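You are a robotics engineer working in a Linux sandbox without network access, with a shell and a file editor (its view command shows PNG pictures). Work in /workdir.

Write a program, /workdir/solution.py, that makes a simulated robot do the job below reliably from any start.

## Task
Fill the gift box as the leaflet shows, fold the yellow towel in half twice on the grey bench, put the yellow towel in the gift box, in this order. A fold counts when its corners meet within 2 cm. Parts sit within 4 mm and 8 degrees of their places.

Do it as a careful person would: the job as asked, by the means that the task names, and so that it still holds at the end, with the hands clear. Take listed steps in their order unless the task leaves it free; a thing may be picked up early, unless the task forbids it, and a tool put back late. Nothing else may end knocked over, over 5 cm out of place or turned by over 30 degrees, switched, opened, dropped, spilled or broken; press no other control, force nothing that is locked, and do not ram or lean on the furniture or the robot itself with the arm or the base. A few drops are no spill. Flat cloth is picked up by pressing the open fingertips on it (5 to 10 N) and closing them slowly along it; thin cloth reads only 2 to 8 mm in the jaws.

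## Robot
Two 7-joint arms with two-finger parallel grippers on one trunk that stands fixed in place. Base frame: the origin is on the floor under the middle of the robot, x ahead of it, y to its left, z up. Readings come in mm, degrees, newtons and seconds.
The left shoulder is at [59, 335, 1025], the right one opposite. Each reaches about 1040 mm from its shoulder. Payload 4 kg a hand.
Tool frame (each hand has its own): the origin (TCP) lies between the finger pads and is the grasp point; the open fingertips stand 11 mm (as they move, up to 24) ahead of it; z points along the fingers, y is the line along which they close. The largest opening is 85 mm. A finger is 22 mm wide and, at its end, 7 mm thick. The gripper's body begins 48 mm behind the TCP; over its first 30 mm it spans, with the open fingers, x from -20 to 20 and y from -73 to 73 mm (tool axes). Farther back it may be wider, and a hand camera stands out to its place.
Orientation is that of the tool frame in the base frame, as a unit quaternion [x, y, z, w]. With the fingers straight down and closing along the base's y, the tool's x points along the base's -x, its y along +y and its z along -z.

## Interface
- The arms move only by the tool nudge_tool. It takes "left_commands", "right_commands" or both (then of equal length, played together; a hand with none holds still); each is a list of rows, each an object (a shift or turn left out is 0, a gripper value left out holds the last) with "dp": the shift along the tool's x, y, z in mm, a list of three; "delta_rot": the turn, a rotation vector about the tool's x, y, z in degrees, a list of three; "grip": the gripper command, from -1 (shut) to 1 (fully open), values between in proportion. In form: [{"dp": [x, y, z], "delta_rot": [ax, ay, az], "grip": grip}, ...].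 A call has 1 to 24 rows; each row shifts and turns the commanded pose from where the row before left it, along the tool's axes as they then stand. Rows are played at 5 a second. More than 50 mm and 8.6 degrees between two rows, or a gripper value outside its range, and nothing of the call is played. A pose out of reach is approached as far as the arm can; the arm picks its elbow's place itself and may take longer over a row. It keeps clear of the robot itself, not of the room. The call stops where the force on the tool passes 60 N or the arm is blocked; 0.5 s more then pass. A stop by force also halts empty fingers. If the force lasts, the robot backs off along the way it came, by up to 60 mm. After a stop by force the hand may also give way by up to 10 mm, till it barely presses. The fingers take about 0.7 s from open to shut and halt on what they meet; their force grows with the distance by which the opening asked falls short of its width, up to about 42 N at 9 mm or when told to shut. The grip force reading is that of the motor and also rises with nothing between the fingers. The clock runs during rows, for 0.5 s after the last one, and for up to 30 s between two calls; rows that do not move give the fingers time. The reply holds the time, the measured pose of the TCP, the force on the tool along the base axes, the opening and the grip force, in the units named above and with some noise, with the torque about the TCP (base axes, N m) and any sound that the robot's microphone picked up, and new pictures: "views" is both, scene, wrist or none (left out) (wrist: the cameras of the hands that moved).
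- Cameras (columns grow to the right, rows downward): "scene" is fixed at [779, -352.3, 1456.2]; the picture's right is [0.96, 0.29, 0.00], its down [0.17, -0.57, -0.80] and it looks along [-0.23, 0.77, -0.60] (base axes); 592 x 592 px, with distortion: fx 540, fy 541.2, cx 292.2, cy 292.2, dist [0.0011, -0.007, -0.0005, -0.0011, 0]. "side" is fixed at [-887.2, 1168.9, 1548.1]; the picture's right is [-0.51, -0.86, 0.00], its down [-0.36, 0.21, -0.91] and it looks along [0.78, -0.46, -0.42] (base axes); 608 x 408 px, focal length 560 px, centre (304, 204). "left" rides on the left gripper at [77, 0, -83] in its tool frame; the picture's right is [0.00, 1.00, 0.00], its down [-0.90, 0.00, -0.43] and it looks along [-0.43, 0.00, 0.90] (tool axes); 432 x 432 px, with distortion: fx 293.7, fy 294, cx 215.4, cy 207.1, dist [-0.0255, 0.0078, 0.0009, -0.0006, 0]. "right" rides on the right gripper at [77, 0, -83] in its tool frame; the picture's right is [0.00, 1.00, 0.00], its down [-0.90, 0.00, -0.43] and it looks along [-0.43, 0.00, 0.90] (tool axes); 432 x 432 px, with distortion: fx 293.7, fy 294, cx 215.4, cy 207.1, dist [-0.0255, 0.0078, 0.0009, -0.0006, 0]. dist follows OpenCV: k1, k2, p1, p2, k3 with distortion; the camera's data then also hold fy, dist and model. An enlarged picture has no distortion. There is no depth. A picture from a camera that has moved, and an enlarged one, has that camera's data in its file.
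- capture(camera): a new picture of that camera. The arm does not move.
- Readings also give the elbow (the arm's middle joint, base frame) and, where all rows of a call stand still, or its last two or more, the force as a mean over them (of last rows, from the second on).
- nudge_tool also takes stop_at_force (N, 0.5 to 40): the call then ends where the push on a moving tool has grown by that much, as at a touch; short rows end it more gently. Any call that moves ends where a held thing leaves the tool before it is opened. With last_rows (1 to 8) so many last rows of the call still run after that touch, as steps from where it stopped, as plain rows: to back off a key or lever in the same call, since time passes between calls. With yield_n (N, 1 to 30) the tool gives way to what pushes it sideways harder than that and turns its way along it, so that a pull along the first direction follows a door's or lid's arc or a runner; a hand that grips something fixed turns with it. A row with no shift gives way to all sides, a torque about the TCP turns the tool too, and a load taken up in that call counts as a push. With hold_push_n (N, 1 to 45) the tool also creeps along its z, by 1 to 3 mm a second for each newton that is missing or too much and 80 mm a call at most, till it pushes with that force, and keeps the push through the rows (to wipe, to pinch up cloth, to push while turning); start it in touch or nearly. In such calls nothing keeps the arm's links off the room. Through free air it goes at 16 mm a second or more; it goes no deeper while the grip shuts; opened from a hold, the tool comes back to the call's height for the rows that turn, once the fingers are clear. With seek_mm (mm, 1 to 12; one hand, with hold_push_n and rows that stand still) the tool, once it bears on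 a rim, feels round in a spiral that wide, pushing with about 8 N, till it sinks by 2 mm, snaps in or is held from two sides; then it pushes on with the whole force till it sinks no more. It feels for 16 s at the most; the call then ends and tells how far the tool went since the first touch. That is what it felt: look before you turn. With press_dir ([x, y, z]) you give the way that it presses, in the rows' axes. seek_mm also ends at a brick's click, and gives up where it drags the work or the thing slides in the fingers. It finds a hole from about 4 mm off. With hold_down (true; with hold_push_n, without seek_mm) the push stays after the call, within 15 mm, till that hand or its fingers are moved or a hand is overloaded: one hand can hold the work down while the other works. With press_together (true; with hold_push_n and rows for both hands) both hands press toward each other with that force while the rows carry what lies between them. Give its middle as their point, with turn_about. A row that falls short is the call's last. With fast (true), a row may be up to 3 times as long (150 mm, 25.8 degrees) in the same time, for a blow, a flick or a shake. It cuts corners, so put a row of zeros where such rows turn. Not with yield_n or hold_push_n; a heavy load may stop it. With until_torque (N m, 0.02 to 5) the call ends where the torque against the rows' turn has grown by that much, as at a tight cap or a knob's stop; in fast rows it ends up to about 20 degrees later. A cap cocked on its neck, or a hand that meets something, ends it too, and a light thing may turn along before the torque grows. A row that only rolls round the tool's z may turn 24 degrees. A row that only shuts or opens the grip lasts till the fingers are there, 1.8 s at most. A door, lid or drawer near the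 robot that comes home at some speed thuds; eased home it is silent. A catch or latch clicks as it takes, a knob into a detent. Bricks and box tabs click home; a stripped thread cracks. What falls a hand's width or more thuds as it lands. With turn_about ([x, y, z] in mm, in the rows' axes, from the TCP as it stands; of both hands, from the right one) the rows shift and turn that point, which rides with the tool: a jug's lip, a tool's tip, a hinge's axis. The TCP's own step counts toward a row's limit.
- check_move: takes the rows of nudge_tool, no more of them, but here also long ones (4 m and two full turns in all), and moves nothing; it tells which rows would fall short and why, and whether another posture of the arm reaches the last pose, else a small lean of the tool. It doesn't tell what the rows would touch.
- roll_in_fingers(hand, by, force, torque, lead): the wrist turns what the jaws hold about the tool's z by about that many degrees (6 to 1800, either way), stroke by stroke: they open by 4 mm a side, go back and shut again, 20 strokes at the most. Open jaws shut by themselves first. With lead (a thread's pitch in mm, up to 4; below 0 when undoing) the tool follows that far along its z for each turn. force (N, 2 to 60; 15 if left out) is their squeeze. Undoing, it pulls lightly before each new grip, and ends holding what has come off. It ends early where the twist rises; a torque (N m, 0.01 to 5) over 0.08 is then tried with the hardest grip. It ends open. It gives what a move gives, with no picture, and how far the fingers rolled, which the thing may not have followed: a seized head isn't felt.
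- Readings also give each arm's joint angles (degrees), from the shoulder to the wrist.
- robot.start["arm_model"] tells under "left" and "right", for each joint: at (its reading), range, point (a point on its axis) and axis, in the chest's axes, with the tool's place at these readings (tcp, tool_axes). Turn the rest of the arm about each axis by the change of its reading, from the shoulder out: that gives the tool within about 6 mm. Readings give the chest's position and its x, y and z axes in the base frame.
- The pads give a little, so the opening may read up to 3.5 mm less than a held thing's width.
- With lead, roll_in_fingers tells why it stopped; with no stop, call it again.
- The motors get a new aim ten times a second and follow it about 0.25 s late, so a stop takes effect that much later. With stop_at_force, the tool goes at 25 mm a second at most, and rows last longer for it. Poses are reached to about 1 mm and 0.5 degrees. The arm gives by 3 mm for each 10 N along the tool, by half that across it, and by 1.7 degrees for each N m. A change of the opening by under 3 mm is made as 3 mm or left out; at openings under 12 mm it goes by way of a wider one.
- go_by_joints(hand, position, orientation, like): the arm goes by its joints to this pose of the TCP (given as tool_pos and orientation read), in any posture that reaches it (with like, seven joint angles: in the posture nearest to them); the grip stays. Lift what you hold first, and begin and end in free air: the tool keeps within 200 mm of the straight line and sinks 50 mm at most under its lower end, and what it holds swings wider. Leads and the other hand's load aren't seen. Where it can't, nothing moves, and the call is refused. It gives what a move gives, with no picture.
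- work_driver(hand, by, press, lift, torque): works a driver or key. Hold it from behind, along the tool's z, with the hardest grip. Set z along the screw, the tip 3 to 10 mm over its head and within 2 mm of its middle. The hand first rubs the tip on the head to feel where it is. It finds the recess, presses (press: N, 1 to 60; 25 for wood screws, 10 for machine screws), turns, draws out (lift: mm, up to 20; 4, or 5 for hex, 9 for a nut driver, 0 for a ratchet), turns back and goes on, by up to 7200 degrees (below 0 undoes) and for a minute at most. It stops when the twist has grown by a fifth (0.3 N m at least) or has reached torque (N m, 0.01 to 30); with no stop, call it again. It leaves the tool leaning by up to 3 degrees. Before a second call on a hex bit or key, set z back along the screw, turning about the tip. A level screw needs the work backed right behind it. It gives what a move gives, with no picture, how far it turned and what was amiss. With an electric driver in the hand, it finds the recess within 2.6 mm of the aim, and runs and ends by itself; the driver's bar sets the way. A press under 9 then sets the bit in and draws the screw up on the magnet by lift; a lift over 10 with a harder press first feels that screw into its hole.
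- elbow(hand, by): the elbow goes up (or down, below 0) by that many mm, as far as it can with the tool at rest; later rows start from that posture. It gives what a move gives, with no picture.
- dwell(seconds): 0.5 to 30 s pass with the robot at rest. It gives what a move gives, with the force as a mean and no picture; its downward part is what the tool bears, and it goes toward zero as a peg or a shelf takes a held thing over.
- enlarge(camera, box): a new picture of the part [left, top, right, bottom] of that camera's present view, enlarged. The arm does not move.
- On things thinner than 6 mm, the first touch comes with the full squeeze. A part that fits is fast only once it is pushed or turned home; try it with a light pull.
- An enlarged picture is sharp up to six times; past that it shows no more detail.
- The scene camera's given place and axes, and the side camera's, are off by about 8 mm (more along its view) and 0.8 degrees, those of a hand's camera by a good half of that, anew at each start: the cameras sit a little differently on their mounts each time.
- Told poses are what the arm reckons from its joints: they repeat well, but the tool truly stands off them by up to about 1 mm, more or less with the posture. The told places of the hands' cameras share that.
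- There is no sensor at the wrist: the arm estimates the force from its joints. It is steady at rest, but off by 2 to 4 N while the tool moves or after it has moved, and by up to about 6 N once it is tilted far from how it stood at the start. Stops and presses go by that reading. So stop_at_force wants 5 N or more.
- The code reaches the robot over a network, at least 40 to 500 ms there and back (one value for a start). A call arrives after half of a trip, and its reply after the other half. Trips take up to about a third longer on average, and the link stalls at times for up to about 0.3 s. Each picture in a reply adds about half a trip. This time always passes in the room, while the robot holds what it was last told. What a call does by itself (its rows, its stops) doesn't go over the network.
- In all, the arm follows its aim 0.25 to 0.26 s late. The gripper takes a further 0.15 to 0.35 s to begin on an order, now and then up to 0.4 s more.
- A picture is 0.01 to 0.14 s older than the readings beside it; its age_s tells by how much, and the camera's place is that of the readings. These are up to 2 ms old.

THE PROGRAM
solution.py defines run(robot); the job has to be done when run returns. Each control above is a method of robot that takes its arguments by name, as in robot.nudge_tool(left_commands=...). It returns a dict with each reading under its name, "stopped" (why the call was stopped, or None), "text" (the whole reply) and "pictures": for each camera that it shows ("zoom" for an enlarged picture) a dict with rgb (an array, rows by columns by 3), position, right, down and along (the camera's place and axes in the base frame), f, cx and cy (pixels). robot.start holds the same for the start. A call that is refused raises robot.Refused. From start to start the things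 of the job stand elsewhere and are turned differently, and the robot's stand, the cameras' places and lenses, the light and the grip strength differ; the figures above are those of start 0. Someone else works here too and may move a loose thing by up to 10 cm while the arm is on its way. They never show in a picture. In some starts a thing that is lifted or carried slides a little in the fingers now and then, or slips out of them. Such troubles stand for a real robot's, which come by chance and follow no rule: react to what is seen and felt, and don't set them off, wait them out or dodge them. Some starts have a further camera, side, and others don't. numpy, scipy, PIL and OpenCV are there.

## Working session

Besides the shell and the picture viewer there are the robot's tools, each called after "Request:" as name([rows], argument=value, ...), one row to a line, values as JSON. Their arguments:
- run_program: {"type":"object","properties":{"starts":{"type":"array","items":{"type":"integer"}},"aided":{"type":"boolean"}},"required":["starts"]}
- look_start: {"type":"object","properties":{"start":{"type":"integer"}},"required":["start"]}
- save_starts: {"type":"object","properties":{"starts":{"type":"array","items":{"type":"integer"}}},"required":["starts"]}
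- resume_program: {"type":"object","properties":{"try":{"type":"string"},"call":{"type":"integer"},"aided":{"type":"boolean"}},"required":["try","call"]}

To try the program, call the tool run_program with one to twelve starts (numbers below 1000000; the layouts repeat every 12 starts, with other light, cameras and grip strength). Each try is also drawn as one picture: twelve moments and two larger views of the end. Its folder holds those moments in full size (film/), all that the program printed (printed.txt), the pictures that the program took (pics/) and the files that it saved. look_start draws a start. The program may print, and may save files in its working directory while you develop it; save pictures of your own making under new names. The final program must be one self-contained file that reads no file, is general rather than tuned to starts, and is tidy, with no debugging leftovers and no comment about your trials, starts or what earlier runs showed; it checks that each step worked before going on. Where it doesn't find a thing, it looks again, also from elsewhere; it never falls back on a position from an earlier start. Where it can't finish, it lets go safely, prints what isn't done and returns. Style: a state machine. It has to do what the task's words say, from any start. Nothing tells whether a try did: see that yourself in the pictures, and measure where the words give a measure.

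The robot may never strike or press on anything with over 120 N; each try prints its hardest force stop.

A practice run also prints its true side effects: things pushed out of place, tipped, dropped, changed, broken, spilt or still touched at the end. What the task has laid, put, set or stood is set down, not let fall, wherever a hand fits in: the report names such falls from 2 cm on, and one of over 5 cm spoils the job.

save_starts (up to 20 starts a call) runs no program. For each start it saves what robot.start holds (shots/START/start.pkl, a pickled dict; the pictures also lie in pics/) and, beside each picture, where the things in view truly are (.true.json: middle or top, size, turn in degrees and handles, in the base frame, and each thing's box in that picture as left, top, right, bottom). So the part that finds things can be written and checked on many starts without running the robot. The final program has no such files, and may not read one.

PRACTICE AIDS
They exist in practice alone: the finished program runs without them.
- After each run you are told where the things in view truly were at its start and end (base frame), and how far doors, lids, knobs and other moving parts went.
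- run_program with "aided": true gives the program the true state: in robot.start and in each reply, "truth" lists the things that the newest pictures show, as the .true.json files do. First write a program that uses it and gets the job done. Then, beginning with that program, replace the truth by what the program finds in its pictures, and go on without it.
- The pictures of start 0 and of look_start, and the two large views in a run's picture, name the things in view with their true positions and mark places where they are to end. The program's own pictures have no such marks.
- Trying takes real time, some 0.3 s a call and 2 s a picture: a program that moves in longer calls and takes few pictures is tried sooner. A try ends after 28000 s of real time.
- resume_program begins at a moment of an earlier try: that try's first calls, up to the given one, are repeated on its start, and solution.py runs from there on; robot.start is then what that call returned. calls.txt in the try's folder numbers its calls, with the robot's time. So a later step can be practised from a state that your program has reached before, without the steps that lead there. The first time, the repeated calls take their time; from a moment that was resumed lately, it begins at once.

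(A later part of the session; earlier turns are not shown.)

```bash
cd /workdir/dev; cat m_cloth.py | grep -v '#D$'
```

```text
# ---------------------------------------------------------------- handling the towel

ALONG, AWAY = heading(0), heading(90)
# In the second fold the inner layers come out longer than the outer ones. To share that excess between the
# corners, the first fold is laid this far to the left, and the second one stops this far short.
HEM_SHIFT, EDGE_SHORT = 10.0, 9.0
ONCE_FOLDED, TWICE_FOLDED = np.array([284.0, 209.0]), np.array([146.0, 211.0])
# The folded towel is gripped this far from its corners, with its hem standing out this far over the bench's edge.
HOLD, OVERHANG = 58.0, 32.0
# The fingertips' way with it as (y, z, pitch): up from the bench's edge, and down along the bay.
# The flatter the fingers point as it lands, the less its layers slide on each other.
LIFTING = ((3, 18, 28), (15, 48, 45), (53, 98, 65), (113, 153, 80), (163, 218, 88), (163, 300, 88))
LAYING = ((92, 300, 88), (98, 215, 62), (98, 180, 60), (72, 148, 60), (5, 95, 60), (-45, 56, 58), (-75, 30, 55))


def fingertip(R):
    """The lowest edge of the shut fingertips, in the tool's frame."""
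    return np.array([np.clip(-63 * R[2, 0], -11, 11), 0.0, 24.0])


def touching(arm, touch, R, about=None, span=708.0):
    """The pose with the fingertips at `touch`, leaned from R about the axis no more than the arm's reach demands."""
    about = np.cross(level(touch - arm.kin.shoulder), UP) if about is None else about
    for lean in sorted(range(-85, 86), key=abs):
        leaned = turn(about, lean) @ R
        pose = Pose(touch - leaned @ fingertip(leaned), leaned)
        if leaned[2, 2] < 0 and 258 < arm.kin.span(pose) < span:
            return pose
    raise Trouble(f"the {arm.name} hand cannot reach the towel")


def flat_tool(pitch, yaw, side):
    """Fingers that close on the faces of level cloth: pointing along y but for the yaw, then pitched down."""
    return turn(ALONG, -pitch) @ frame(heading(90 + yaw), heading(90 + yaw + 90 * side))


def upward(pose):
    """The way along the closing line from the lower finger to the upper one."""
    return pose.R[:, 1] * np.sign(pose.R[2, 1])


class Pinch:
    """Where and how a hand takes up cloth: the pose at the touch, the opening, and its drift per mm of closing."""

    def __init__(self, pose, opening, drift=np.zeros(3), clear=20.0):
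        self.pose, self.opening, self.drift, self.clear = pose, opening, drift, clear

    @classmethod
    def at_corner(cls, arm, tip, camera_side, lean=0.0):
        R = tool_down(camera_side, lean)
        pose = touching(arm, at_height(tip.p + 16 * tip.inward, 0), R, R[:, 1], 712)
        return cls(pose, 48.0, R[:, 1] * np.clip(1.41 * R[:, 1] @ tip.inward, -1, 1) * 0.42, 22.0 if tip.flaw < 1 else 45.0)

    @classmethod
    def across(cls, arm, edge, inward, R, about, bite=38.0, drift=0.0, clear=20.0):
        """One finger comes down beside the edge, the other one `bite` inside it."""
        pose = touching(arm, at_height(edge + inward * (bite - 12) / 2, 0), R, about, 718)
        return cls(pose, bite + 12, inward * drift, clear)


class Cloth:
    """Both hands' work on the towel, in the free lane between the board and the box."""

    def __init__(self, rig, box, board, obstacles):
        self.rig, self.left, self.right, self.board, self.obstacles = rig, rig.left, rig.right, board, obstacles
        rim = resample(box.apply(Solid(BOX).corners()[:4]), 5.0)
        board_edge, box_edge = board.apply(Board.pieces[0][0].corners())[:, 0].max(), rim[rim[:, 1] < 270, 0].min(initial=320)
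        self.bounds = board_edge, box_edge
        self.lane = Pose([min(max(box_edge - 200, board_edge + 150, -10), box_edge - 165), 0.0, 0.0])
        self.edge = Pose([min(box_edge - 97, 150), -OVERHANG, 0.0])
        self.missed, self.facing = [], None

    def spot(self, x, y, z):
        return self.lane.apply([x, y, z])

    def grasp(self, arm):
        return arm.pose.apply(fingertip(arm.pose.R))

    def apart(self):
        return norm(self.grasp(self.left) - self.grasp(self.right))

    def holding(self, *arms):
        if any(arm.width < 1.3 for arm in arms):
            raise Trouble("the towel slipped from the fingers")

    def stand_by(self):
        """The right hand waits before the bench with the front of the lane in its camera's view."""
        pose = Pose(self.spot(175, -60, 170), tool_down(135, 38))
        if self.right.misses(pose):
            self.rig.travel(self.right, pose, opening=50.0)

    def see(self, arm, z=4.0):
        """The towel's outline at this height, as this hand's camera sees it."""
        return outline(self.rig.look(arm.name), z, self.board)

    def survey(self, x=0.0, z=4.0):
        self.rig.travel(self.left, Pose(self.spot(x, 95, 325), tool_down(90, 18)), opening=85.0)
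        return self.see(self.left, z)

    def make_room(self):
        self.rig.travel(self.left, Pose(self.spot(-280, 130, 280), tool_down(90, 10)))

    def part_arms(self):
        """Takes the empty hands out of each other's way."""
        self.lift_empty_hands()
        for arm, step in 2 * [(self.left, self.make_room), (self.right, lambda: self.rig.travel(self.right, RIGHT_PARKED))]:
            if arm not in self.busy():
                with contextlib.suppress(Trouble):
                    step()

    def has_room(self, pinch, other):
        """Whether the pinch keeps clear of the things on the bench, and of the other hand at this pose."""
        return (clearance(pinch.pose.shifted(4 * UP).apply(hand_points(pinch.opening)), self.obstacles, 2.0) > 1
                and all(hands_gap(pinch.pose.shifted(z * UP), other) > 26 for z in (0, 40, 80)))

    def pinch(self, pinches, push=7.0):
        """Presses the open fingertips on the cloth and closes them slowly along it."""
        rig = self.rig
        for arm, pinch in pinches.items():
            rig.travel(arm, pinch.pose.shifted((pinch.clear + 55) * UP), [pinch.pose], opening=pinch.opening)
        rig.go({arm: [pinch.pose.shifted(pinch.clear * UP)] for arm, pinch in pinches.items()})
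        rows = {}
        for arm, pinch in pinches.items():
            rig.move({arm: [pinch.pose.backed(finger_reach(pinch.opening) - 24).shifted(-3 * UP)]}, speed=25, stop_at_force=5)
            openings = [*np.linspace(pinch.opening, 12, 7), 0.0]
            rows[f"{arm.name}_commands"] = [
                {"grip": grip_command(b), "dp": (pinch.pose.R.T @ pinch.drift * (a - max(b, 6)) + [0, 0, 0.01]).tolist()}
                for a, b in zip(openings, openings[1:])] + [{}] * 3
        if rig.call("nudge_tool", **rows, hold_push_n=push)["stopped"]:
            rig.grip(list(pinches), 0.0, 0.0, 0.0, hold_push_n=push)
        for arm in pinches:
            arm.opening = 0.0
        empty = [self.grasp(arm) for arm in pinches if arm.width < 1.3]
        self.missed = self.missed + empty if empty else []
        if empty:
            self.let_go(*pinches)
            raise Trouble("the fingers did not get hold of the towel")

    def let_go(self, *arms):
        self.rig.grip(arms, 50.0)
        self.rig.move({arm: [arm.pose.backed(45).shifted(15 * UP), arm.pose.backed(70).shifted(60 * UP)] for arm in arms})

    def two_hands(self, frame, left_x, right_x, way, speed=180.0, facing=(90.0, 90.0)):
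        """Both hands carry the towel through (y, z, left lean, right lean), their cameras turned inward by `facing`."""
        ahead, axis = azimuth(frame.R[:, 1]), frame.R[:, 0]
        left = [touching(self.left, frame.apply([left_x, y, z]), tool_down(ahead - facing[0], lean, ahead), axis) for y, z, lean, _ in way]
        right = [touching(self.right, frame.apply([right_x, y, z]), tool_down(ahead + facing[1], lean, ahead), axis, 712) for y, z, _, lean in way]
        self.rig.go({self.left: left, self.right: right}, speed=speed)
        self.holding(self.left, self.right)

    def busy(self):
        """The hands that hold the towel."""
        return [arm for arm in (self.left, self.right) if arm.opening == 0 and arm.width > 1.3]

    def lift_empty_hands(self):
        for arm in (self.left, self.right):
            if arm not in self.busy() and arm.pose.p[2] < 75:
                self.let_go(arm)

    def set_down(self):
        """Lowers whatever the hands hold into the lane and lets go."""
        held, ways = self.busy(), {}
        self.lift_empty_hands()
        if len(held) == 1:
            self.part_arms()
        for arm in held:
            x = 0 if len(held) == 1 else 90 if arm is self.right else -90
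            tip = self.grasp(arm)
            high = max(tip[2], 60) if self.bounds[0] < tip[0] < self.bounds[1] else 420
            ways[arm] = [*(touching(arm, at_height(tip, z), arm.pose.R) for z in np.linspace(tip[2], high, 4)[1:]),
                         *(touching(arm, self.spot(x, y, z), tool_down(90)) for y, z in ((100, high), (190, 45)))]
        if held:
            self.rig.move(ways, speed=150.0)
            self.let_go(*held)

    # Opening out

    def free_tips(self, ring):
        return [t for t in tips(ring) if -10 < t.p[1] < 350 and t.angle < 150
                and clearance(at_height(t.p + 16 * t.inward, 4)[None], self.obstacles) > 1]


    def pinch_left(self, tip, low=20.0, high=160.0, lean=0.0):
        return Pinch.at_corner(self.left, tip, np.clip(wrap(azimuth(tip.inward) - 90) + 90, low, high), lean)

    def pinch_right(self, tip):
        outward = azimuth(tip.p - self.right.kin.shoulder)
        return Pinch.at_corner(self.right, tip, outward + np.clip(wrap(azimuth(tip.inward) - outward), -2, 18))

    def pinch_top(self, ring):
        R = tool_down(90)
        return Pinch(touching(self.left, at_height(ring.mean(axis=0), 0), R, R[:, 1]), 42.0, clear=55.0)

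    def best_tip(self, ring):
        """The pinch for the tip of the heap that looks most like a corner; None if the hand gets at none."""
        found = sorted(self.free_tips(ring), key=lambda t: t.flaw + 6 * sum(norm(level(t.p - p)) < 40 for p in self.missed))
        return next((pinch for pinch in map(self.pinch_left, found) if self.has_room(pinch, self.right.pose)), None)

    def one_hand(self, way, speed=200.0):
        """The left hand carries the towel along the lane through (y, z)."""
        self.rig.go({self.left: [touching(self.left, self.spot(-15, y, z), tool_down(60, 8, 90)) for y, z in way]}, speed=speed)
        self.holding(self.left)

    def wipe_end(self, short):
        """The left hand draws the hanging towel over the bench's edge, so that its lowest corner trails; returns the pinch for it."""
        self.rig.go({self.left: [self.left.pose.shifted(130 * UP)]})
        if abs(self.left.joints[2]) > 20:
            self.rig.call("elbow", hand="left", by=100)
        self.one_hand([(130, 400), (60, 520)], 240.0)
        self.one_hand([(-70, 520), (-70, 170), (150, 130) if short else (200, 170)], 200.0)
        stages, sidesteps = [(200, 170), (255, 200), (335, 200), (350, 270)][0 if short else 1:], [-85.0]
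        while True:
            ring, found = self.see(self.right), None
            if ring[:, 1].min() > 12 or not stages:
                found = [t for t in self.free_tips(ring) if t.p[1] < min(ring[:, 1].min() + 30, 185)]
                for pinch in map(self.pinch_right, sorted(found, key=lambda t: t.p[1] + 5 * min(t.flaw, 4))):
                    if self.has_room(pinch, self.left.pose):
                        return pinch
            if found and sidesteps:
                self.rig.go({self.left: [self.left.pose.shifted(sidesteps.pop() * ALONG)]}, speed=160.0)
            elif stages and found != []:
                self.one_hand([stages.pop(0)], 160.0)
            else:
                raise Trouble("no end of the towel lies free")

    def swing_round(self):
        """The left hand carries its end high round the right one, so that a flap that lies across the towel falls free."""
        tip, rise = self.grasp(self.right), math.sqrt(max(self.apart(), 190.0) ** 2 - 140.0 ** 2)
        steps = [(tip + z * UP, 140 * heading(bearing) + rise * UP) for z, bearing in ((45, 100), (90, 138), (125, 176))]
        self.rig.go({self.left: [touching(self.left, low + offset, tool_down(60, 8, 90)) for low, offset in steps],
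                     self.right: [touching(self.right, low, self.right.pose.R, span=712.0) for low, _ in steps]}, speed=200.0)

    def stretch(self):
        """Lifts the towel in both hands and draws them apart until it pulls; returns how far apart they are."""
        # A corner that is turned too far from the way it was taken rolls its edge under.
        self.facing = (-25.0 if angle_between(level(self.left.pose.R[:, 0]), heading(160)) < 35 else 40.0), 40.0
        if self.left.pose.p[2] > 120:
            self.swing_round()
        else:
            self.rig.go({self.left: [self.left.pose.shifted(60 * UP - 35 * ALONG * (self.apart() < 230))],
                         self.right: [self.right.pose.shifted(60 * UP * (self.right.pose.p[2] < 150))]})
        width = max(self.apart(), 190.0)
        self.two_hands(self.lane, 140 - width, 140, [(110, 300, 0, 40), (60, 440, 5, 38)], 180.0, self.facing)
        away = self.left.pose.shifted(min(0, width - 455) * ALONG)
        for _ in range(3):
            taut = self.rig.move({self.left: [away]}, speed=24.0, stop_at_force=5)
            if taut:
                self.rig.move({self.left: [self.left.pose.shifted(8 * ALONG)]})
            if self.apart() > 222:
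                break
        self.holding(self.left, self.right)
        return self.apart()

    def lay_wide(self, width):
        """Wipes the stretched towel over the bench's edge, lays its hanging corners in front and frees the left hand."""
        depth, slack = np.interp(width, [300, 455], [330, 215]), np.interp(width, [300, 455], [0, 35])
        self.two_hands(self.lane, 160 - width, 160 - slack, [(-65, 400, 0, 25), (-65, depth - 70, 0, 15),
                                                             (170, depth - 80, 0, 40), (235, depth - 145, 0, 45)], 170.0, self.facing)
        self.rig.go({self.left: [touching(self.left, self.spot(max(180 - width, -170), 265, 55), tool_down(60))],
                     self.right: [touching(self.right, self.spot(160, 235, depth - 145), tool_down(95, 45, 90), ALONG, 712)]}, speed=150.0)
        self.let_go(self.left)

    def next_corner(self):
        """Brings the left hand near the corner that shares a short hem with the one in the right hand; returns its pinch, or None."""
        ring = self.survey(-40)
        for make_way in (True, False):
            held = self.grasp(self.right)
            found = [t for t in self.free_tips(ring) if t.p[1] < held[1] - 50]
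            found = [t for t in found if 110 < norm(t.p - held) < SHORT + 5 and t.p[0] < held[0] - 20 and t.flaw < 2.5]
            for tip in sorted(found, key=lambda t: t.flaw + (norm(t.p - held) < 170)):
                for side, lean in ((140, -15), (140, -28), (170, -28), (175, -40)):
                    pinch = self.pinch_left(tip, side, side + 10, lean)
                    if self.has_room(pinch, self.right.pose):
                        self.rig.travel(self.left, pinch.pose.shifted(170 * UP - 70 * ALONG), [pinch.pose], opening=pinch.opening)
                        return pinch
            if not (found and make_way):
                return None
            self.rig.go({self.right: [touching(self.right, held + [22, 0, 60], self.right.pose.R, ALONG, 712)]}, speed=100.0)
            ring = self.see(self.left)

    def front_corners(self, ring):
        """A pinch for each hand, if two corners lie free in front, well apart; else None."""
        a, b = near_end(ring)
        if a and max(a.flaw, b.flaw) < 1 and b.p[0] - a.p[0] > 190 and 0 < b.p[1] < 140 and a.p[1] > 0:
            left, right = self.pinch_left(a), self.pinch_right(b)
            if self.has_room(left, right.pose) and self.has_room(right, left.pose):
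                return {self.left: left, self.right: right}
        return None

    def lay_aside(self):
        self.rig.go({self.right: [touching(self.right, self.spot(120, 230, 45), tool_down(120))]})
        self.let_go(self.right)

    def lay_flat(self, width):
        """Wipes the towel, held by a short hem, over the bench's edge and lays it down with the other hem in front."""
        half = width / 2
        self.two_hands(self.lane, -half, half, [(-60, 440, 15, 35), (-60, 290, 10, 25), (90, 255, 15, 35), (235, 215, 20, 55),
                                                (270, 155, 20, 62), (230, 135, 15, 55), (185, 85, 5, 45), (170, 35, 0, 42)], 150.0, self.facing)
        self.let_go(self.left, self.right)

    def slide(self, hem, goal, inside, **pressing):
        """The left hand's fingertips press lightly on the towel, this far inside its hem, and take the hem to the goal."""
        arm = self.left
        pose = touching(arm, hem.apply([0, inside, 0]), hem.R @ tool_down(90))
        self.rig.travel(arm, pose.shifted(85 * UP), [pose], opening=70.0)
        self.rig.go({arm: [pose.shifted(38 * UP)]})
        self.rig.move({arm: [pose.shifted(-10 * UP)]}, speed=25.0, stop_at_force=5)
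        self.rig.move({arm: [goal * hem.inverse() * arm.pose]}, speed=70.0, **pressing)
        self.rig.move({arm: [arm.pose.shifted(70 * UP)]})

    def slide_forward(self, a, b):
        """Draws the flat towel's hem, from a to b, to the front of the lane."""
        self.slide(Pose(level(a + b) / 2, turn(UP, azimuth(b - a))), Pose(self.spot(0, 26, 0)), 35.0, hold_push_n=4)

    # Folding

    def take_hem(self, a, b):
        """Takes the near hem by its ends a and b."""
        along = unit(level(b - a))
        inward = np.cross(UP, along)
        ahead = azimuth(inward)
        self.pinch({self.left: Pinch.across(self.left, a + 14 * along, inward, tool_down(ahead - 90, 2, ahead), inward),
                    self.right: Pinch.across(self.right, b - 14 * along, inward, tool_down(ahead + 90, 2, ahead), along)})
        half = self.apart() / 2
        self.two_hands(self.lane, -half, half, [(50, 50, 0, 10), (50, 200, 0, 30)], 200.0)
        return half

    def lay_half(self, half):
        """Wipes the hanging towel over the bench's edge and lays its lower half flat; returns the frame of its hem, or None."""
        self.two_hands(self.lane, -half, half, [(50, 330, 10, 35), (10, 400, 15, 35)], 200.0)
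        self.two_hands(self.lane, -half, half, [(-60, 400, 15, 25), (-60, 270, 10, 15), (90, 235, 10, 35), (255, 228, 5, 60)], 150.0)
        self.two_hands(self.lane, -half, half, [(272, 180, -15, 62)], 100.0)
        hem = self.lower_hem(Pose(self.spot(0, 40, 0)), 50.0)
        return hem if hem and abs(azimuth(hem.R[:, 0])) < 7 and hem.p[1] > 12 else None

    def corner_near(self, arm, spot, leeway):
        found = [t for t in tips(self.see(arm)) if norm(level(t.p - spot)) < leeway and t.flaw < 3]
        return min(found, key=lambda t: t.flaw, default=None)

    def lower_hem(self, expected, leeway, both=False):
        """The frame at the middle of the hem that lies on the bench, from its corners as the hands' cameras see them."""
        ends = expected.apply([[-SHORT / 2, 0, 0], [SHORT / 2, 0, 0]])
        left = self.corner_near(self.left, ends[0], leeway)
        right = both and self.corner_near(self.right, ends[1], leeway)
        if right:
            ends = np.array([left.p if left else ends[0], right.p])
            return Pose(level(ends.mean(axis=0)), turn(UP, azimuth(ends[1] - ends[0])))
        if left:
            along = expected.R[:, 0] if both else left.squareness()
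            return Pose(level(left.p + along * SHORT / 2), turn(UP, azimuth(along)))
        return None

    def release_frame(self, half, hem):
        """The frame in which to let go of the upper hem, so that it falls on the lower one.

        It falls farther from a deep grip; such a grip reads thicker, and has left the lower hem farther back."""
        lows = np.clip(hem.apply([[-SHORT / 2, 0, 0], [SHORT / 2, 0, 0]])[:, 1], 25, 65)
        left, right = 0.3 * (lows - 47) + 7.7 * (np.clip([self.left.width, self.right.width], 3.1, 4.0) - 3.8) - [5.0, 2.0]
        return hem * Pose([-HEM_SHIFT, (left + right) / 2, 0], turn(UP, azimuth([2 * half, right - left, 0])))

    def fold_down(self, half, hem):
        """Lays the hem in the hands on the one on the bench, which it looks at again on the way."""
        legs = [(190, 167, -15, 55), (160, 148, -10, 45), (122, 122, 0, 35)], [(75, 74, 0, 25)], [(45, 42, 0, 20)], [(27, 22, 0, 15)]
        for i, way in enumerate(legs):
            if i:
                hem = self.lower_hem(hem, 25.0, both=i > 1) or hem
            self.two_hands(self.release_frame(half, hem), -half, half, way, 110.0)
        self.slip_out([self.left, self.right], hem.R @ [0, -20, 12], 50.0)

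    def slip_out(self, arms, shift, opening):
        """Opens the fingers while they move off the cloth's edge, and lifts them."""
        self.rig.move({arm: [arm.pose.shifted(shift * [0.4, 0.4, 0.25]), arm.pose.shifted(shift)] for arm in arms}, speed=40.0, opening=opening)
        self.rig.move({arm: [arm.pose.shifted(40 * UP), arm.pose.shifted(40 * UP).backed(55)] for arm in arms})

    def fold_again(self, ring):
        """Takes the right edge of the folded towel in both hands and lays it on the left one."""
        left, right, frame = self.left, self.right, Oblong(ring).frame
        near_left, near_right, far_right = (bounding_corner(ring, frame, ways) for ways in ((-1, -1), (1, -1), (1, 1)))
        goal = near_left + frame.R @ [EDGE_SHORT, -2, 0]
        way, side = unit(goal - near_right), unit(far_right - near_right)
        middle, inward = (near_right + goal) / 2, np.cross(UP, side)
        edges, shy = {left: far_right - 24 * side, right: near_right + 14 * side}, np.clip(-0.2 * (near_left[0] + 140), 0, 10)

        def axes(tilt, lean):
            return turn(-inward, lean) @ tool_down(azimuth(side), tilt, azimuth(inward))

        def path(arm, turns, span):
            r = (middle - edges[arm]) @ way
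            arc = [(45, 25), (80, 70), (r, r - 38), (r + 45, 72), (2 * r - 33, 36)]
            return [touching(arm, edges[arm] + d * way + z * UP, axes(*pair), inward, span) for (d, z), pair in zip(arc, turns)]

        self.pinch({left: Pinch.across(left, edges[left], inward, axes(7, 0), inward, drift=0.5),
                    right: Pinch.across(right, edges[right], inward, axes(7, 20), inward, drift=0.5)})
        self.rig.go({left: path(left, [(5, 0)] + [(0, 0)] * 4, 708),
                     right: path(right, [(5, 25), (0, 30), (5, 33), (10 + shy, 32), (15 + shy, 30)], 716)}, speed=100.0)
        self.holding(left, right)
        # A grip that reads thin holds the flap nearer its edge, and has to go farther.
        more = {arm: np.interp(arm.width, [4.2, 5.2], [13, 0]) for arm in (left, right)}
        if any(more.values()):
            self.rig.go({arm: [arm.pose.shifted(mm * way)] for arm, mm in more.items()}, speed=60.0)
        self.slip_out([left, right], 45 * way + 5 * UP, 55.0)

    # Carrying

    def see_stack(self, x):
        """The outline of the twice folded towel, which is expected at x, from right above it."""
        ring = self.survey(x - self.lane.p[0], 14.0)
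        return ring if abs(ring[:, 0].mean() - x) < 45 else self.survey(ring[:, 0].mean() - self.lane.p[0], 14.0)

    def is_at_edge(self, stack):
        x, y, _ = stack.frame.apply([HOLD, 0, 0])
        return abs(azimuth(stack.frame.R[:, 0])) < 7 and abs(y + OVERHANG + 6) < 11 and abs(x - HOLD + TWICE_FOLDED[0] / 2 - self.edge.p[0]) < 30

    def slide_to_edge(self, stack):
        """Slides the folded towel until its open end stands out over the bench's edge, where fingers fit round it."""
        self.slide(stack.frame * Pose([stack.size[0] / 2, 0, 0]), self.edge, 85.0)

    def ways_into(self, bay, x):
        """The hand's ways from the hem at x into the bay, best first: the frame it lays along, and its poses."""
        arm, ways = self.left, []
        for end, yaw, side, square in itertools.product((bay, bay * spun(180)), range(-20, 31, 10), (-1, 1), (2, 0)):
            places = [(Pose([x, 0, 0]), ALONG, step) for step in LIFTING]
            about = unit(np.cross(level(end.p - arm.kin.shoulder), UP)) + square * end.R[:, 0]
            places += [(end * Pose([HOLD - TWICE_FOLDED[0] / 2, 0, 0]), about, step) for step in LAYING]
            wished = [place.R @ flat_tool(pitch, yaw, side) for place, _, (_, _, pitch) in places]
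            with contextlib.suppress(Trouble):
                poses = [touching(arm, place.apply([0, y, z]), R, about, 714) for (place, about, (y, z, _)), R in zip(places, wished)]
                run = arm.kin.follow(densely([poses[0].shifted([0, -45, -20]), *poses]), arm.joints)
                if run:
                    lean = max(turn_between(pose.R, R) for pose, R in zip(poses, wished))
                    ways.append((run[0] + 6 * lean + abs(yaw) - 30 * square, end, poses))
        return [way[1:] for way in sorted(ways, key=lambda way: way[0])]

    def take_stack(self, stack, bay):
        """Grips all layers of the overhanging hem by their faces; returns the frame to lay along and the way there."""
        arm, rig = self.left, self.rig
        for end, (grip, *way) in self.ways_into(bay, stack.frame.apply([HOLD, 0, 0])[0])[:6]:
            wide = grip.shifted(4 * AWAY - 22 * upward(grip))
            rig.travel(arm, wide.shifted(-55 * AWAY), [wide], opening=85.0)
            if rig.reaches(arm, [wide, grip, *way]):
                rig.go({arm: [wide]}, speed=60.0)
                step = (grip.R.T @ (grip.p - wide.p) / 5).tolist()
                rig.call("nudge_tool", left_commands=[{"dp": step, "grip": grip_command(mm)} for mm in np.linspace(72, 20, 5)] + [{"grip": -1}])
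                arm.opening = 0.0
                self.holding(arm)
                return end, way
        raise Trouble("the arm finds no way to carry the towel")

    def lay_in(self, end, way):
        """Lets the folded towel hang from the fingers, and lays it along the bay with its closed end first."""
        arm, rig = self.left, self.rig
        for leg in (way[:len(LIFTING) - 1], way[len(LIFTING) - 1:len(LIFTING)], way[len(LIFTING):]):
            rig.go({arm: leg}, speed=120.0, spin=30.0)
            self.holding(arm)
        rig.move({arm: [arm.pose.shifted(d * upward(arm.pose)) for d in (8, 14)]}, speed=40.0, opening=38.0)
        rig.move({arm: [arm.pose.shifted(end.R @ step) for step in ([0, -28, 10], [0, -45, 70])]}, speed=50.0)
```

```bash
cd /workdir/dev; cat /tmp/mem205.txt; echo; grep -n "TROUBLE" /workdir/runs/053_start208/log.txt | cut -c1-150; ./lo 053_start208 366 428 150
```

```text
base 96
25 121 129 3.5 | 50 155 155 5.4 | 75 193 192 7.4 | 
294:[198 399.4] TROUBLE put_in the box is not where it was
582:[372 874.1] TROUBLE fold_once a move was cut short (stopped in row 20 (right hand): the held thing left the tool; the commanded pose is now the me
620:[397 940.0] TROUBLE take_ends the towel is not in view
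651:[417 995.5] TROUBLE take_ends no end of the towel lies free
[369 862.4] PINCH left w 4.4 [-202,55,3] lean 2.5 None 48.6
[369 862.4] PINCH right w 3.1 [50,45,4] lean 12.2 None 48.6
[369 862.4] TOOK [-215.6,41.2,4] [64.1,29.3,4] 
[372 874.1] TROUBLE fold_once a move was cut short (stopped in row 20 (right hand): the held thing left the tool; the commanded pose is now the measur
[382 901.3] NEAR None 
[382 901.3] TIPS (-270,5 f1.3 d409 None)
[386 916] PINCH left w 11.9 [-110,97,11] lean 0.5 None 60
[388 920.6]   ! ['left hand out of reach,approached as far as the arm can: row 1']
[391 929.2] TIPS (-87,30 f0.3 d255 None)
[393 932.9] TIPS (-94,43 f0.5 d265 None)
[395 936.6] TIPS (-102,132 f1.3 d315 None)
[397 940] TROUBLE take_ends the towel is not in view
[405 962.3] NEAR None 
[405 962.3] TIPS (-9,59 f0.7 d216 None) (25,89 f3 d218 None)
[409 977.2] PINCH left w 7.5 [-9,75,2] lean 0.5 None 60
[413 988] TIPS (-17,112 f0.8 d252 None)
[415 991.7] TIPS (-143,144 f5.4 d350 None)
[417 995.5] TIPS 
[417 995.5] TROUBLE take_ends no end of the towel lies free
[425 1017] NEAR None 
[425 1017] TIPS (-191,156 f0.3 d392 None) (-110,333 f0.4 d467 None) (51,184 f0.7 d283 None) (-122,109 f1.7 d315 None) (-59,344 f1.9 d455 None)
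```

```bash
cd /workdir/dev; sed -n 162,350p m_pack.py | grep -v '#D$'; grep "STATE\|TROUBLE" /workdir/runs/053_start210/log.txt | cut -c1-110 | awk '{printf "%s%s %s %s; ", $1,$2,$4,($3=="TROUBLE"?$0:"")}'
```

```text
    def plan(self, part):
        """What to move next so that this part can go in: a part, its Move, and whether that leads into the pocket."""
        pose, obstacles = self.loose[part], self.obstacles(part)
        direct = plan_move(self.arm, part, self.grasps[part], pose, alike(part, self.box * seat(part)), obstacles)
        if direct and direct.cost < 6.8:
            return part, direct, True
        aside = plan_aside(self.arm, part, self.grasps[part], pose, obstacles)
        if direct and (aside is None or aside.cost > direct.cost - 1):
            return part, direct, True
        if aside:
            return part, aside, False
        for other in sorted(self.loose, key=lambda other: norm(self.loose[other].p - pose.p))[1:4]:
            if norm(self.loose[other].p - pose.p) < 150 and self.cleared.count((part, other)) < 2:
                aside = plan_aside(self.arm, other, self.grasps[other], self.loose[other], self.obstacles(other))
                if aside:
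                    self.cleared.append((part, other))
                    return other, aside, False
        del self.loose[part]
        raise Trouble(f"the hand cannot get at the {part.title}")

    def shun(self, part, failed):
        """Makes grasps like one that has failed less likely to be chosen again."""
        for grasp in self.grasps[part]:
            grasp.cost += 1.0 * (abs(grasp.tilt - failed.tilt) < 20)

    def has_moved(self, view, part, pose):
        """Whether both the part's colour and, at a closer look, its edges are gone from its place."""
        return is_gone(view, part, pose) and refine([self.rig.look_at("left", pose.p, 48)], part, pose, 0.2 * SLIDING, slack=0.0)[1] < 0.25

    def check_loose(self):
        view = self.rig.look("left", steady=True)
        for part in [part for part, pose in self.loose.items() if self.has_moved(view, part, pose)]:
            del self.loose[part]
            raise Trouble(f"the {part.title} is not where it was")

    def take(self, part, move):
        """Grips the part as planned, if the last looks find all as it was, and lifts it."""
        rig, arm, reach, planned = self.rig, self.arm, move.take, self.loose[part]
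        rig.travel(arm, reach.above, [reach.pose], opening=reach.opening)
        self.check_loose()
        pose, edges = refine([rig.look_at("left", planned.p, 48)], part, planned, 0.5 * SLIDING, slack=0.0)
        if edges < 0.22:
            del self.loose[part]
            raise Trouble(f"the {part.title} is not where it was")
        reach = Reach(pose * planned.inverse() * reach.pose, reach.opening, (reach.above.p - reach.pose.p)[2])
        fingertips = reach.pose.apply(hand_points(reach.opening))[:, 2].min()
        rig.go({arm: [reach.raised(max(25, pose.apply(part.solid.corners())[:, 2].max() + 12 - fingertips))]}, speed=120.0)
        self.check_loose()
        del self.loose[part]
        if rig.move({arm: [reach.pose]}, speed=25.0, stop_at_force=7):
            raise Trouble(f"the fingers met something on their way to the {part.title}")
        rig.grip([arm], move.grasp.width - 5)
        if not -3.8 < arm.width - move.grasp.width < 2:
            rig.grip([arm], reach.opening)
            raise Trouble(f"the fingers did not close on the {part.title} as they should")
        self.part, self.width = part, move.grasp.width
        self.held = arm.pose.inverse() * pose.shifted(reach.pose.R[:, 1] * (reach.pose.R[:, 1] @ (arm.pose.p - reach.pose.p)))
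        self.carry([reach.raised(35), reach.above], speed=100.0)

    def holds(self):
        """Whether a part is still between the fingers."""
        if self.held and self.arm.width < self.width - 3.8:
            self.held = None
        return self.held is not None

    def check_hold(self):
        if not self.holds():
            raise Trouble(f"the {self.part.title} slipped from the fingers")

    def carry(self, poses, **options):
        why = self.rig.move({self.arm: poses}, **options)
        self.check_hold()
        if why:
            raise Trouble(f"the {self.part.title} could not be carried on ({why})")

    # Putting

    def centre_camera(self, view, pose):
        """Corrects the camera's mount so that held parts show midway between the pads; far views stay as they are."""
        offset = off_centre(view, self.part, pose)
        if offset is not None:
            shift = np.median([*self.offsets, offset])
            self.offsets = np.append(self.offsets, offset) - shift
            view.mount[[0, 4]] += np.array([-SIGHT, 1.0]) * shift / (SIGHT - view.pose.local(pose.p)[2])

    def see_hold(self, way, doubt):
        part, tool = self.part, self.arm.pose
        pose = tool * self.held
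        view = self.rig.look_at("left", pose.p, part.solid.half[2] + 16)
        self.centre_camera(view, pose)
        seen = in_fingers(view, part, pose, way, doubt)
        self.held = tool.inverse() * seen

    def way_to(self, goals):
        """The hand's way to the best of these places for the held part and that place; None if there is none."""
        put = plan_put(self.arm, self.part, self.held.inverse(), self.width, goals, self.obstacles(), self.arm.joints)
        return put and put[1]

    def insert(self, reach, least):
        """Sets the held part into its pocket; `least` is the share of the box's edges that has to be where expected."""
        rig, arm, part = self.rig, self.arm, self.part
        goal = min(alike(part, seat(part)), key=lambda pose: turn_between(self.box.R @ pose.R, (reach.pose * self.held).R))
        if part.solid.foot:
            goal = Pose(goal.p, frame(UP, self.box.R.T @ (reach.pose * self.held).R[:, 0]))

        def over(height, probe=(0, 0)):
            pose = (self.box * goal * self.held.inverse()).shifted(height * UP)
            return pose.shifted(probe[0] * np.cross(pose.R[:, 1], UP) + probe[1] * pose.R[:, 1])

        def lower(probe):
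            self.carry([over(POCKET_DEPTH + 5, probe)], speed=40.0)
            rig.move({arm: [over(-12, probe)]}, speed=14.0, stop_at_force=6)
            self.check_hold()
            return (arm.pose.p - over(0).p)[2]

        rig.travel(arm, reach.above, [reach.pose])
        self.check_hold()
        self.see_box((8.0, 4.0, 2.0, 1.2), least)
        self.see_hold(UP, 0.12)
        self.carry([over(POCKET_DEPTH + 55), over(POCKET_DEPTH + 14)], speed=70.0)
        self.see_box((3.0, 1.5, 1.0), 0.28)
        for probe in PROBES:
            height = lower(probe)
            if height < POCKET_DEPTH - 7:
                break
            if height > POCKET_DEPTH - 2:
                self.held = arm.pose.inverse() * (arm.pose * self.held).shifted((POCKET_DEPTH - height) * UP)
            self.carry([arm.pose.shifted(10 * UP)], speed=40.0)
            self.see_box((3.0, 1.5, 1.0), 0.28)
            self.see_hold(np.cross(arm.pose.R[:, 1], UP), 0.04)
        else:
            self.carry([over(POCKET_DEPTH + 70)], speed=70.0)
            raise Trouble(f"the {part.title} does not go into its pocket")
        self.release(reach.opening)
        self.seated.append(part)
        if not self.sits(self.see_box((3.0, 1.5, 1.0), 0.0), part):
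            self.check_box()

    def release(self, opening):
        reach = Reach(self.arm.pose, opening, 90)
        self.rig.grip([self.arm], opening)
        self.held = None
        self.rig.move({self.arm: [reach.raised(35), reach.above]}, speed=100.0)

    def set_aside(self, reach):
        """Sets the held part down on the bench."""
        rig, arm, goal = self.rig, self.arm, reach.pose * self.held
        rig.travel(arm, reach.above, [reach.pose])
        self.check_hold()
        rig.look("left", steady=True)
        self.see_hold(goal.R[:, 2], 0.12)
        pose = goal * self.held.inverse()
        self.carry([pose.shifted(18 * UP)], speed=80.0)
        rig.move({arm: [pose.shifted(-10 * UP)]}, speed=14.0, stop_at_force=5)
        self.loose[self.part] = goal
        self.release(reach.opening)

    def put_down(self):
        """Frees the hand of the part it holds, at any free spot."""
        pose = self.arm.pose * self.held
        for lying in (False, True):
            for spot in free_spots(pose.p, self.obstacles()):
                reach = self.way_to(resting_places(self.part, pose, spot, lying))
                if reach:
                    return self.set_aside(reach)
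        return self.lower_here()

    def lower_here(self):
        """Lowers the held part just as it is held, over a free spot, until it bears, and lets go."""
        place = (self.arm.pose * self.held).p
        self.rig.move({self.arm: [self.arm.pose.shifted(level(next(free_spots(place, self.obstacles())) - place))]}, speed=80.0)
        self.rig.move({self.arm: [self.arm.pose.shifted(-place[2] * UP)]}, speed=20.0, stop_at_force=5)
        self.release(self.width + 12)

    def back_off(self):
        """Lifts the hand straight out from among the things."""
        if self.arm.pose.p[2] < 150:
            reach = Reach(self.arm.pose, 0, 90)
            self.rig.move({self.arm: [reach.raised(35), reach.above]}, speed=80.0)
[00.0] prepare ; [1938.6] prepare_right ; [3878.2] choose ; [82120.9] choose ; [82120.9] take ; [92154.4] put_in ; [123226.5] choose ; [123226.5] take ; [131243.3] take [131 243.3] TROUBLE take the souvenir cup is not where it was; [131243.3] look_again ; [148289.3] choose ; [148289.3] take ; [159326.7] put_in ; [163338.4] put_in [163 338.4] TROUBLE put_in the souvenir cup slipped from the fingers; [163338.4] look_again ; [179379.4] choose ; [179379.4] take ; [189412.6] put_in ; [204458.3] choose ; [204458.3] take ; [216495.4] put_in ; [229526.4] choose ; [229526.4] take ; [239555.4] put_in ; [252587.8] choose ; [252587.8] take ; [262617.0] put_in ; [354832.1] put_in [354 832.1] TROUBLE put_in the blue face paint stick does not go into its pocket; [354832.1] aim_again ; [4511049.4] choose ; [4511049.4] take ; [4611078.2] put_in ; [4741109.2] choose ; [4741109.2] take ; [4841137.9] put_in ; [4971170.3] choose ; [4971170.3] take ; [5071199.7] put_in ; [5201231.9] choose ; [5201231.9] check_parts ; [5231241.3] find_lane ; [5261250.7] look_at_towel ; [5301262.9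] take_corners ; [5301262.9] take_ends ; [5481321.8] spread ; [5621367.1] look_at_towel ; [5651372.7] take_corners ; [5651372.7] take_ends ; 
```

```bash
cd /workdir/dev; awk -F'[][ ]' '$2>=252 && $2<=456' /workdir/runs/053_start210/log.txt | grep -v "dwell\|captu\|enlar" | sed -e "s/J\[.*\] //" -e "s/stopped in row/S/" | cut -c1-140 | sed -n '1,75p;170,400p' | cut -c1-135 | awk 'NR<=75 || NR>150'
```

```text
[252 587.8] SEEBOX 0.87 of 127 [0.1, 0.2, 0.0] 0.1
[252 587.8] SITS purple [0.92, 0.87] [-0.3, 0.1, 0.2] 0.5
[252 587.8] STATE choose
[252 587.8] STATE take
[253 594.9]   . nudge  l[389.4, 805.5, 907.9] w40.8 F[0.8, -0.8, 0.0]   (8s)
[256 597.1] TAKE blue cost 0.7 tilt 0 down 32 open 41 edges 0.45 [2.0, -1.2, 0.0] None
[257 603.7]   . nudge  l[385.9, 803.8, 844.6] w40.8 F[2.9, -0.3, 1.2]   (5s)
[260 611.3]   . nudge {'stop_at_force': 7} l[386.3, 803.5, 800.9] w40.8 F[0.0, 0.0, 1.0]   (6s)
[261 613.9]   . nudge  l[386.5, 803.2, 801.6] w18.8 F[-0.2, 0.2, 0.6]   (4s)
[261 613.9] GRIP 18.8 for 19.0 18.1 [-0.3, 0.0, 0.6] [-0.4, -0.3, -0.1]
[262 617.0]   . nudge  l[387.2, 803.2, 906.5] w18.8 F[0.3, -1.0, -0.3]   (7s)
[262 617.0] STATE put_in
[263 621.7]   . nudge  l[721.4, 212.9, 906.4] w18.4 F[1.7, 0.5, 0.5]   (12s)
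[265 624.0] SEEBOX 1.00 of 141 [-0.1, -0.6, 0.0] -0.7
[266 624.0] CENTRE -0.4 11.7
[266 624.0] HOLD 0.06 [0.0, -0.0, 0.0] 0.0 False
[266 624.0] HOLD 0.22 [-0.0, -0.0, -6.2] 0.0 False
[266 624.0] HOLD 0.31 [-2.3, -0.0, -4.5] 4.8 False
[266 624.0] HELD prior None fit None
[267 631.4]   . nudge  l[719.8, 212.5, 849.7] w18.4 F[0.4, 0.7, 2.0]   (8s)
[269 633.6] SEEBOX 0.93 of 95 [-0.2, -0.1, 0.0] 0.0
[270 637.6]   . nudge  l[718.9, 212.7, 840.2] w18.4 F[1.6, 0.4, 0.6]   (6s)
[271 640.1]   . nudge {'stop_at_force': 6} l[719.3, 212.5, 839.6] w18.4 F[2.0, 0.7, -0.1] S 4 (left hand): the force on the tool change
[271 640.1] IN (0, 0) [0.6, 0.0, 24.0] [0.9, 1.9, -0.1]
[272 642.2]   . nudge  l[719.1, 212.2, 850.0] w18.4 F[0.6, 0.5, -0.7]   (5s)
[274 644.5] SEEBOX 0.97 of 89 [0.1, -0.3, 0.0] -0.1
[275 644.5] CENTRE -0.6 19.7
[275 644.5] HOLD 0.08 [0.0, -0.0, 0.0] 0.0 False
[275 644.5] HOLD 0.27 [5.2, -0.1, 0.0] 0.0 False
[275 644.5] HOLD 0.27 [5.3, -0.1, 0.0] 0.1 False
[275 644.5] HELD prior None fit None
[276 651.2]   . nudge  l[718.4, 213.0, 844.8] w18.4 F[2.1, 1.2, 2.1]   (7s)
[277 654.1]   . nudge {'stop_at_force': 6} l[719.1, 212.9, 839.6] w18.4 F[0.7, 1.0, 3.0] S 5 (left hand): the force on the tool changed
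[277 654.1] IN (0, 0) [0.3, 0.5, 20.0] [-0.2, 1.2, 3.0]
[278 656.1]   . nudge  l[718.2, 212.8, 849.4] w18.4 F[1.1, 2.0, -0.5]   (5s)
[280 658.3] SEEBOX 0.93 of 95 [-0.3, 0.1, 0.0] -0.1
[281 658.3] CENTRE -0.7 15.0
[281 658.3] HOLD 0.15 [0.1, -0.0, 0.0] 0.0 False
[281 658.3] HOLD 0.21 [5.9, -0.1, -0.1] 0.0 False
[281 658.3] HOLD 0.25 [5.8, -0.1, -0.0] 0.4 False
[281 658.3] HELD prior None fit None
[282 665.0]   . nudge  l[717.1, 213.0, 844.9] w18.4 F[2.3, -0.2, 1.5]   (8s)
[283 667.8]   . nudge {'stop_at_force': 6} l[717.7, 213.3, 839.5] w18.4 F[1.8, 0.0, 3.0] S 5 (left hand): the force on the tool changed
[283 667.8] IN (1.5, 0) [-1.0, 0.1, 19.9] [1.3, 1.3, 3.0]
[284 670.0]   . nudge  l[717.4, 213.0, 849.7] w18.4 F[1.2, 0.1, -1.3]   (5s)
[286 672.2] SEEBOX 0.93 of 95 [-0.1, 0.1, 0.0] 0.4
[287 672.2] CENTRE -0.4 14.2
[287 672.2] HOLD 0.13 [0.0, 0.0, 0.0] 0.0 False
[287 672.2] HOLD 0.23 [-8.0, 0.1, -0.0] 0.0 False
[287 672.2] HOLD 0.29 [6.0, -0.1, -0.0] 1.3 False
[287 672.2] HELD prior None fit None
[288 678.5]   . nudge  l[719.9, 212.2, 844.7] w18.4 F[0.8, 1.7, 0.6]   (6s)
[289 681.3]   . nudge {'stop_at_force': 6} l[720.3, 212.5, 839.4] w18.4 F[1.5, -0.6, 1.7] S 5 (left hand): the force on the tool change
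[289 681.3] IN (-1.5, 0) [1.7, 0.3, 19.9] [1.5, 0.6, 1.7]
[290 683.4]   . nudge  l[720.0, 213.3, 849.2] w18.4 F[0.6, 1.0, -1.0]   (5s)
[292 685.6] SEEBOX 0.98 of 88 [0.0, 0.1, 0.0] -0.2
[293 685.6] CENTRE 0.4 11.6
[293 685.6] HOLD 0.08 [0.0, 0.1, 0.0] 0.0 False
[293 685.6] HOLD 0.22 [5.1, 0.1, -0.1] 0.0 False
[293 685.6] HOLD 0.21 [-1.2, -0.0, 0.0] 1.0 False
[293 685.6] HELD prior None fit None
[294 692.7]   . nudge  l[718.3, 211.2, 845.0] w18.4 F[2.0, 3.5, 2.0]   (8s)
[295 695.4]   . nudge {'stop_at_force': 6} l[718.1, 210.8, 839.6] w18.4 F[1.5, 2.0, 2.7] S 5 (left hand): the force on the tool changed
[295 695.4] IN (0, 1.4) [0.4, -2.2, 20.2] [-0.4, 2.5, 2.7]
[296 697.6]   . nudge  l[717.5, 210.7, 849.3] w18.4 F[0.0, 2.1, 0.0]   (6s)
[298 699.8] SEEBOX 0.93 of 91 [0.5, -1.9, 0.0] -0.4
[299 699.8] CENTRE -0.7 15.3
[299 699.8] HOLD 0.13 [0.1, -0.0, 0.0] 0.0 False
[299 699.8] HOLD 0.23 [-7.7, 0.1, -0.0] 0.0 False
[299 699.8] HOLD 0.30 [-8.6, 0.1, 0.0] 3.2 False
[299 699.8] HELD prior None fit None
[300 705.9]   . nudge  l[717.9, 212.2, 844.6] w18.4 F[-0.5, 0.8, 0.1]   (6s)
[301 708.7]   . nudge {'stop_at_force': 6} l[718.5, 212.5, 839.5] w18.4 F[-0.1, 0.4, 1.7] S 5 (left hand): the force on the tool change
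[301 708.7] IN (0, -1.4) [0.2, 1.4, 19.9] [-0.4, 0.2, 1.7]
[302 710.7]   . nudge  l[718.1, 212.5, 849.2] w18.4 F[0.0, 0.5, -0.2]   (5s)
[406 944.4] HOLD 0.22 [-1.6, -0.0, 0.4] 2.5 False
[406 944.4] HELD prior None fit None
[407 950.8]   . nudge  l[727.7, 218.1, 858.3] w18.8 F[1.1, -0.4, 0.1]   (6s)
[408 953.5]   . nudge {'stop_at_force': 6} l[728.6, 219.0, 851.6] w18.8 F[-0.1, -0.7, 1.1] S 5 (left hand): the force on the tool chang
[408 953.5] IN (-3, 0) [1.8, 3.8, 19.2] [0.4, -0.6, 1.1]
[409 955.6]   . nudge  l[728.4, 218.3, 861.9] w18.8 F[0.9, 0.0, 0.2]   (4s)
[411 957.8] SEEBOX 0.98 of 61 [0.0, 0.1, 0.0] -0.1
[412 957.8] CENTRE -0.3 20.2
[412 957.8] HOLD 0.07 [-0.2, -0.0, -0.0] 0.0 False
[412 957.8] HOLD 0.23 [3.1, 0.0, -0.2] 0.0 False
[412 957.8] HOLD 0.30 [0.5, -0.0, 0.6] 4.3 False
[412 957.8] HELD prior None fit None
[413 964.3]   . nudge  l[724.6, 213.9, 857.4] w18.8 F[-0.1, 0.9, 0.0]   (6s)
[414 967.1]   . nudge {'stop_at_force': 6} l[725.3, 215.0, 850.0] w18.8 F[1.2, -0.6, 1.2] S 5 (left hand): the force on the tool change
[414 967.1] IN (1.8, 1.5) [0.4, -1.3, 18.4] [1.3, 0.4, 1.2]
[415 969.3]   . nudge  l[724.8, 213.8, 860.5] w18.8 F[1.7, 0.7, -1.0]   (4s)
[417 971.6] SEEBOX 0.98 of 62 [-0.1, -0.1, 0.0] -0.0
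[418 971.6] CENTRE -0.2 20.3
[418 971.6] HOLD 0.22 [-0.1, -0.0, -0.0] 0.0 False
[418 971.6] HOLD 0.21 [-0.9, 0.0, 0.1] 0.0 False
[418 971.6] HOLD 0.24 [-0.8, -0.0, 0.2] 0.8 False
[418 971.6] HELD prior None fit None
[419 978.1]   . nudge  l[725.5, 218.8, 854.8] w18.8 F[0.2, 0.9, 1.2]   (6s)
[420 980.9]   . nudge {'stop_at_force': 6} l[726.6, 219.8, 848.4] w18.8 F[-0.1, 1.0, 1.1] S 6 (left hand): the force on the tool change
[420 980.9] IN (-1.8, -1.5) [-0.4, 3.7, 18.4] [-0.8, 0.6, 1.1]
[421 983.1]   . nudge  l[725.8, 219.0, 858.9] w18.8 F[0.0, 0.1, -1.4]   (4s)
[423 985.3] SEEBOX 0.93 of 60 [0.1, 0.1, 0.0] -0.3
[424 985.3] CENTRE 0.4 28.2
[424 985.3] HOLD 0.17 [-0.1, 0.2, -0.0] 0.0 False
[424 985.3] HOLD 0.19 [-0.3, 0.1, 0.0] 0.0 False
[424 985.3] HOLD 0.22 [-0.4, 0.1, -0.2] 1.5 False
[424 985.3] HELD prior None fit None
[425 991.3]   . nudge  l[723.2, 216.8, 853.6] w18.8 F[0.6, 0.4, 0.4]   (5s)
[426 994.3]   . nudge {'stop_at_force': 6} l[724.2, 216.5, 846.5] w18.8 F[1.4, 1.4, -0.1] S 6 (left hand): the force on the tool change
[426 994.3] IN (1.8, -1.5) [-1.3, -0.4, 18.1] [0.0, 2.0, -0.1]
[427 996.4]   . nudge  l[723.5, 216.8, 856.8] w18.8 F[1.2, -0.4, -0.8]   (4s)
[429 998.6] SEEBOX 1.00 of 62 [-0.1, 0.1, 0.0] 0.3
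[430 998.6] CENTRE 0.5 32.0
[430 998.6] HOLD 0.09 [0.4, -0.1, 0.1] 0.0 False
[430 998.6] HOLD 0.27 [1.8, 0.2, -0.1] 0.0 False
[430 998.6] HOLD 0.28 [1.5, 0.2, -0.4] 1.9 False
[430 998.6] HELD prior None fit None
[431 1004.9]   . nudge  l[728.0, 216.1, 852.1] w18.8 F[1.4, -0.2, -0.8]   (7s)
[432 1007.8]   . nudge {'stop_at_force': 6} l[728.4, 216.7, 844.1] w18.8 F[-0.1, 0.9, -0.2] S 6 (left hand): the force on the tool chan
[432 1007.8] IN (-1.8, 1.5) [2.5, 1.5, 17.6] [-0.7, 0.6, -0.2]
[433 1009.8]   . nudge  l[727.8, 215.4, 854.5] w18.8 F[1.0, -0.9, 0.8]   (4s)
[435 1012.0] SEEBOX 0.94 of 48 [0.2, -0.2, 0.0] -0.2
[436 1012.0] CENTRE -0.1 15.4
[436 1012.0] HOLD 0.11 [0.3, -0.0, 0.1] 0.0 False
[436 1012.0] HOLD 0.16 [-0.7, 0.1, 0.0] 0.0 False
[436 1012.0] HOLD 0.24 [1.9, 0.1, -0.5] 2.5 False
[436 1012.0] HELD prior None fit None
[437 1018.3]   . nudge  l[721.8, 214.0, 851.8] w18.8 F[1.7, -0.7, -0.3]   (6s)
[438 1021.2]   . nudge {'stop_at_force': 6} l[722.3, 214.1, 841.7] w18.8 F[0.5, 0.7, -0.8] S 6 (left hand): the force on the tool chang
[438 1021.2] IN (4.5, 0) [-2.1, -3.2, 15.2] [-0.1, 0.8, -0.8]
[439 1023.4]   . nudge  l[722.4, 214.5, 852.0] w18.8 F[0.5, 0.2, -0.1]   (5s)
[441 1025.6] SEEBOX 1.00 of 61 [-0.2, 0.1, 0.0] 0.2
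[442 1025.6] CENTRE 0.3 26.5
[442 1025.6] HOLD 0.12 [0.0, -0.0, 0.0] 0.0 False
[442 1025.6] HOLD 0.16 [0.0, -0.0, 0.0] 0.0 False
[442 1025.6] HOLD 0.25 [2.1, 0.2, -0.6] 3.1 False
[442 1025.6] HELD prior None fit None
[443 1031.8]   . nudge  l[728.8, 219.7, 850.8] w18.8 F[-0.9, -0.7, -0.3]   (6s)
[444 1035.0]   . nudge {'stop_at_force': 6} l[730.1, 219.3, 838.9] w18.8 F[0.7, 0.3, 0.5] S 8 (left hand): the force on the tool change
[444 1035.0] IN (-4.5, 0) [3.0, 4.6, 12.4] [0.3, 0.7, 0.5]
[445 1037.3]   . nudge  l[729.2, 218.9, 838.4] w26.8 F[0.7, 1.3, 0.2]   (5s)
[446 1040.3]   . nudge  l[730.4, 219.3, 929.1] w26.8 F[1.7, 1.2, 1.3]   (5s)
[448 1042.4] SEEBOX 0.91 of 102 [0.4, -0.1, 0.0] 0.0
[448 1042.4] SITS blue [1.0, 0.16] [-0.1, 0.2, -5.6] 2.1
[449 1047.1]   . nudge  l[683.8, 192.4, 1147.6] w85.2 F[1.0, -0.9, 0.6]   (5s)
[451 1049.4] FINDBOX 6123 [405.2, 202.3, 0.0] 20.4 0.74 132
[451 1049.4] BOX [406.7, 201.2, 0.0] 20.3
[451 1049.4] SITS green [0.99, 0.99] [-0.0, 0.2, -1.5] 2.5
[451 1049.4] SITS orange [0.97, 0.81] [0.0, 0.0, -5.2] 3.6
[451 1049.4] SITS pink [0.99, 0.89] [-0.3, 0.2, 5.2] 3.9
[451 1049.4] SITS purple [0.99, 0.98] [-0.2, -0.0, 0.7] 1.8
[451 1049.4] SITS blue [0.97, 0.43] [-0.3, 0.1, -1.0] 4.2
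[451 1049.4] STATE choose
[451 1049.4] STATE take
[452 1057.1]   . nudge  l[355.0, 598.5, 907.0] w41.2 F[1.1, -1.4, 1.0]   (7s)
[455 1059.4] TAKE red cost 0.7 tilt 0 down 32 open 41 edges 0.48 [0.3, -2.4, 0.0] None
[456 1065.4]   . nudge  l[353.3, 596.5, 844.8] w41.2 F[0.5, -0.5, 0.2]   (5s)
```

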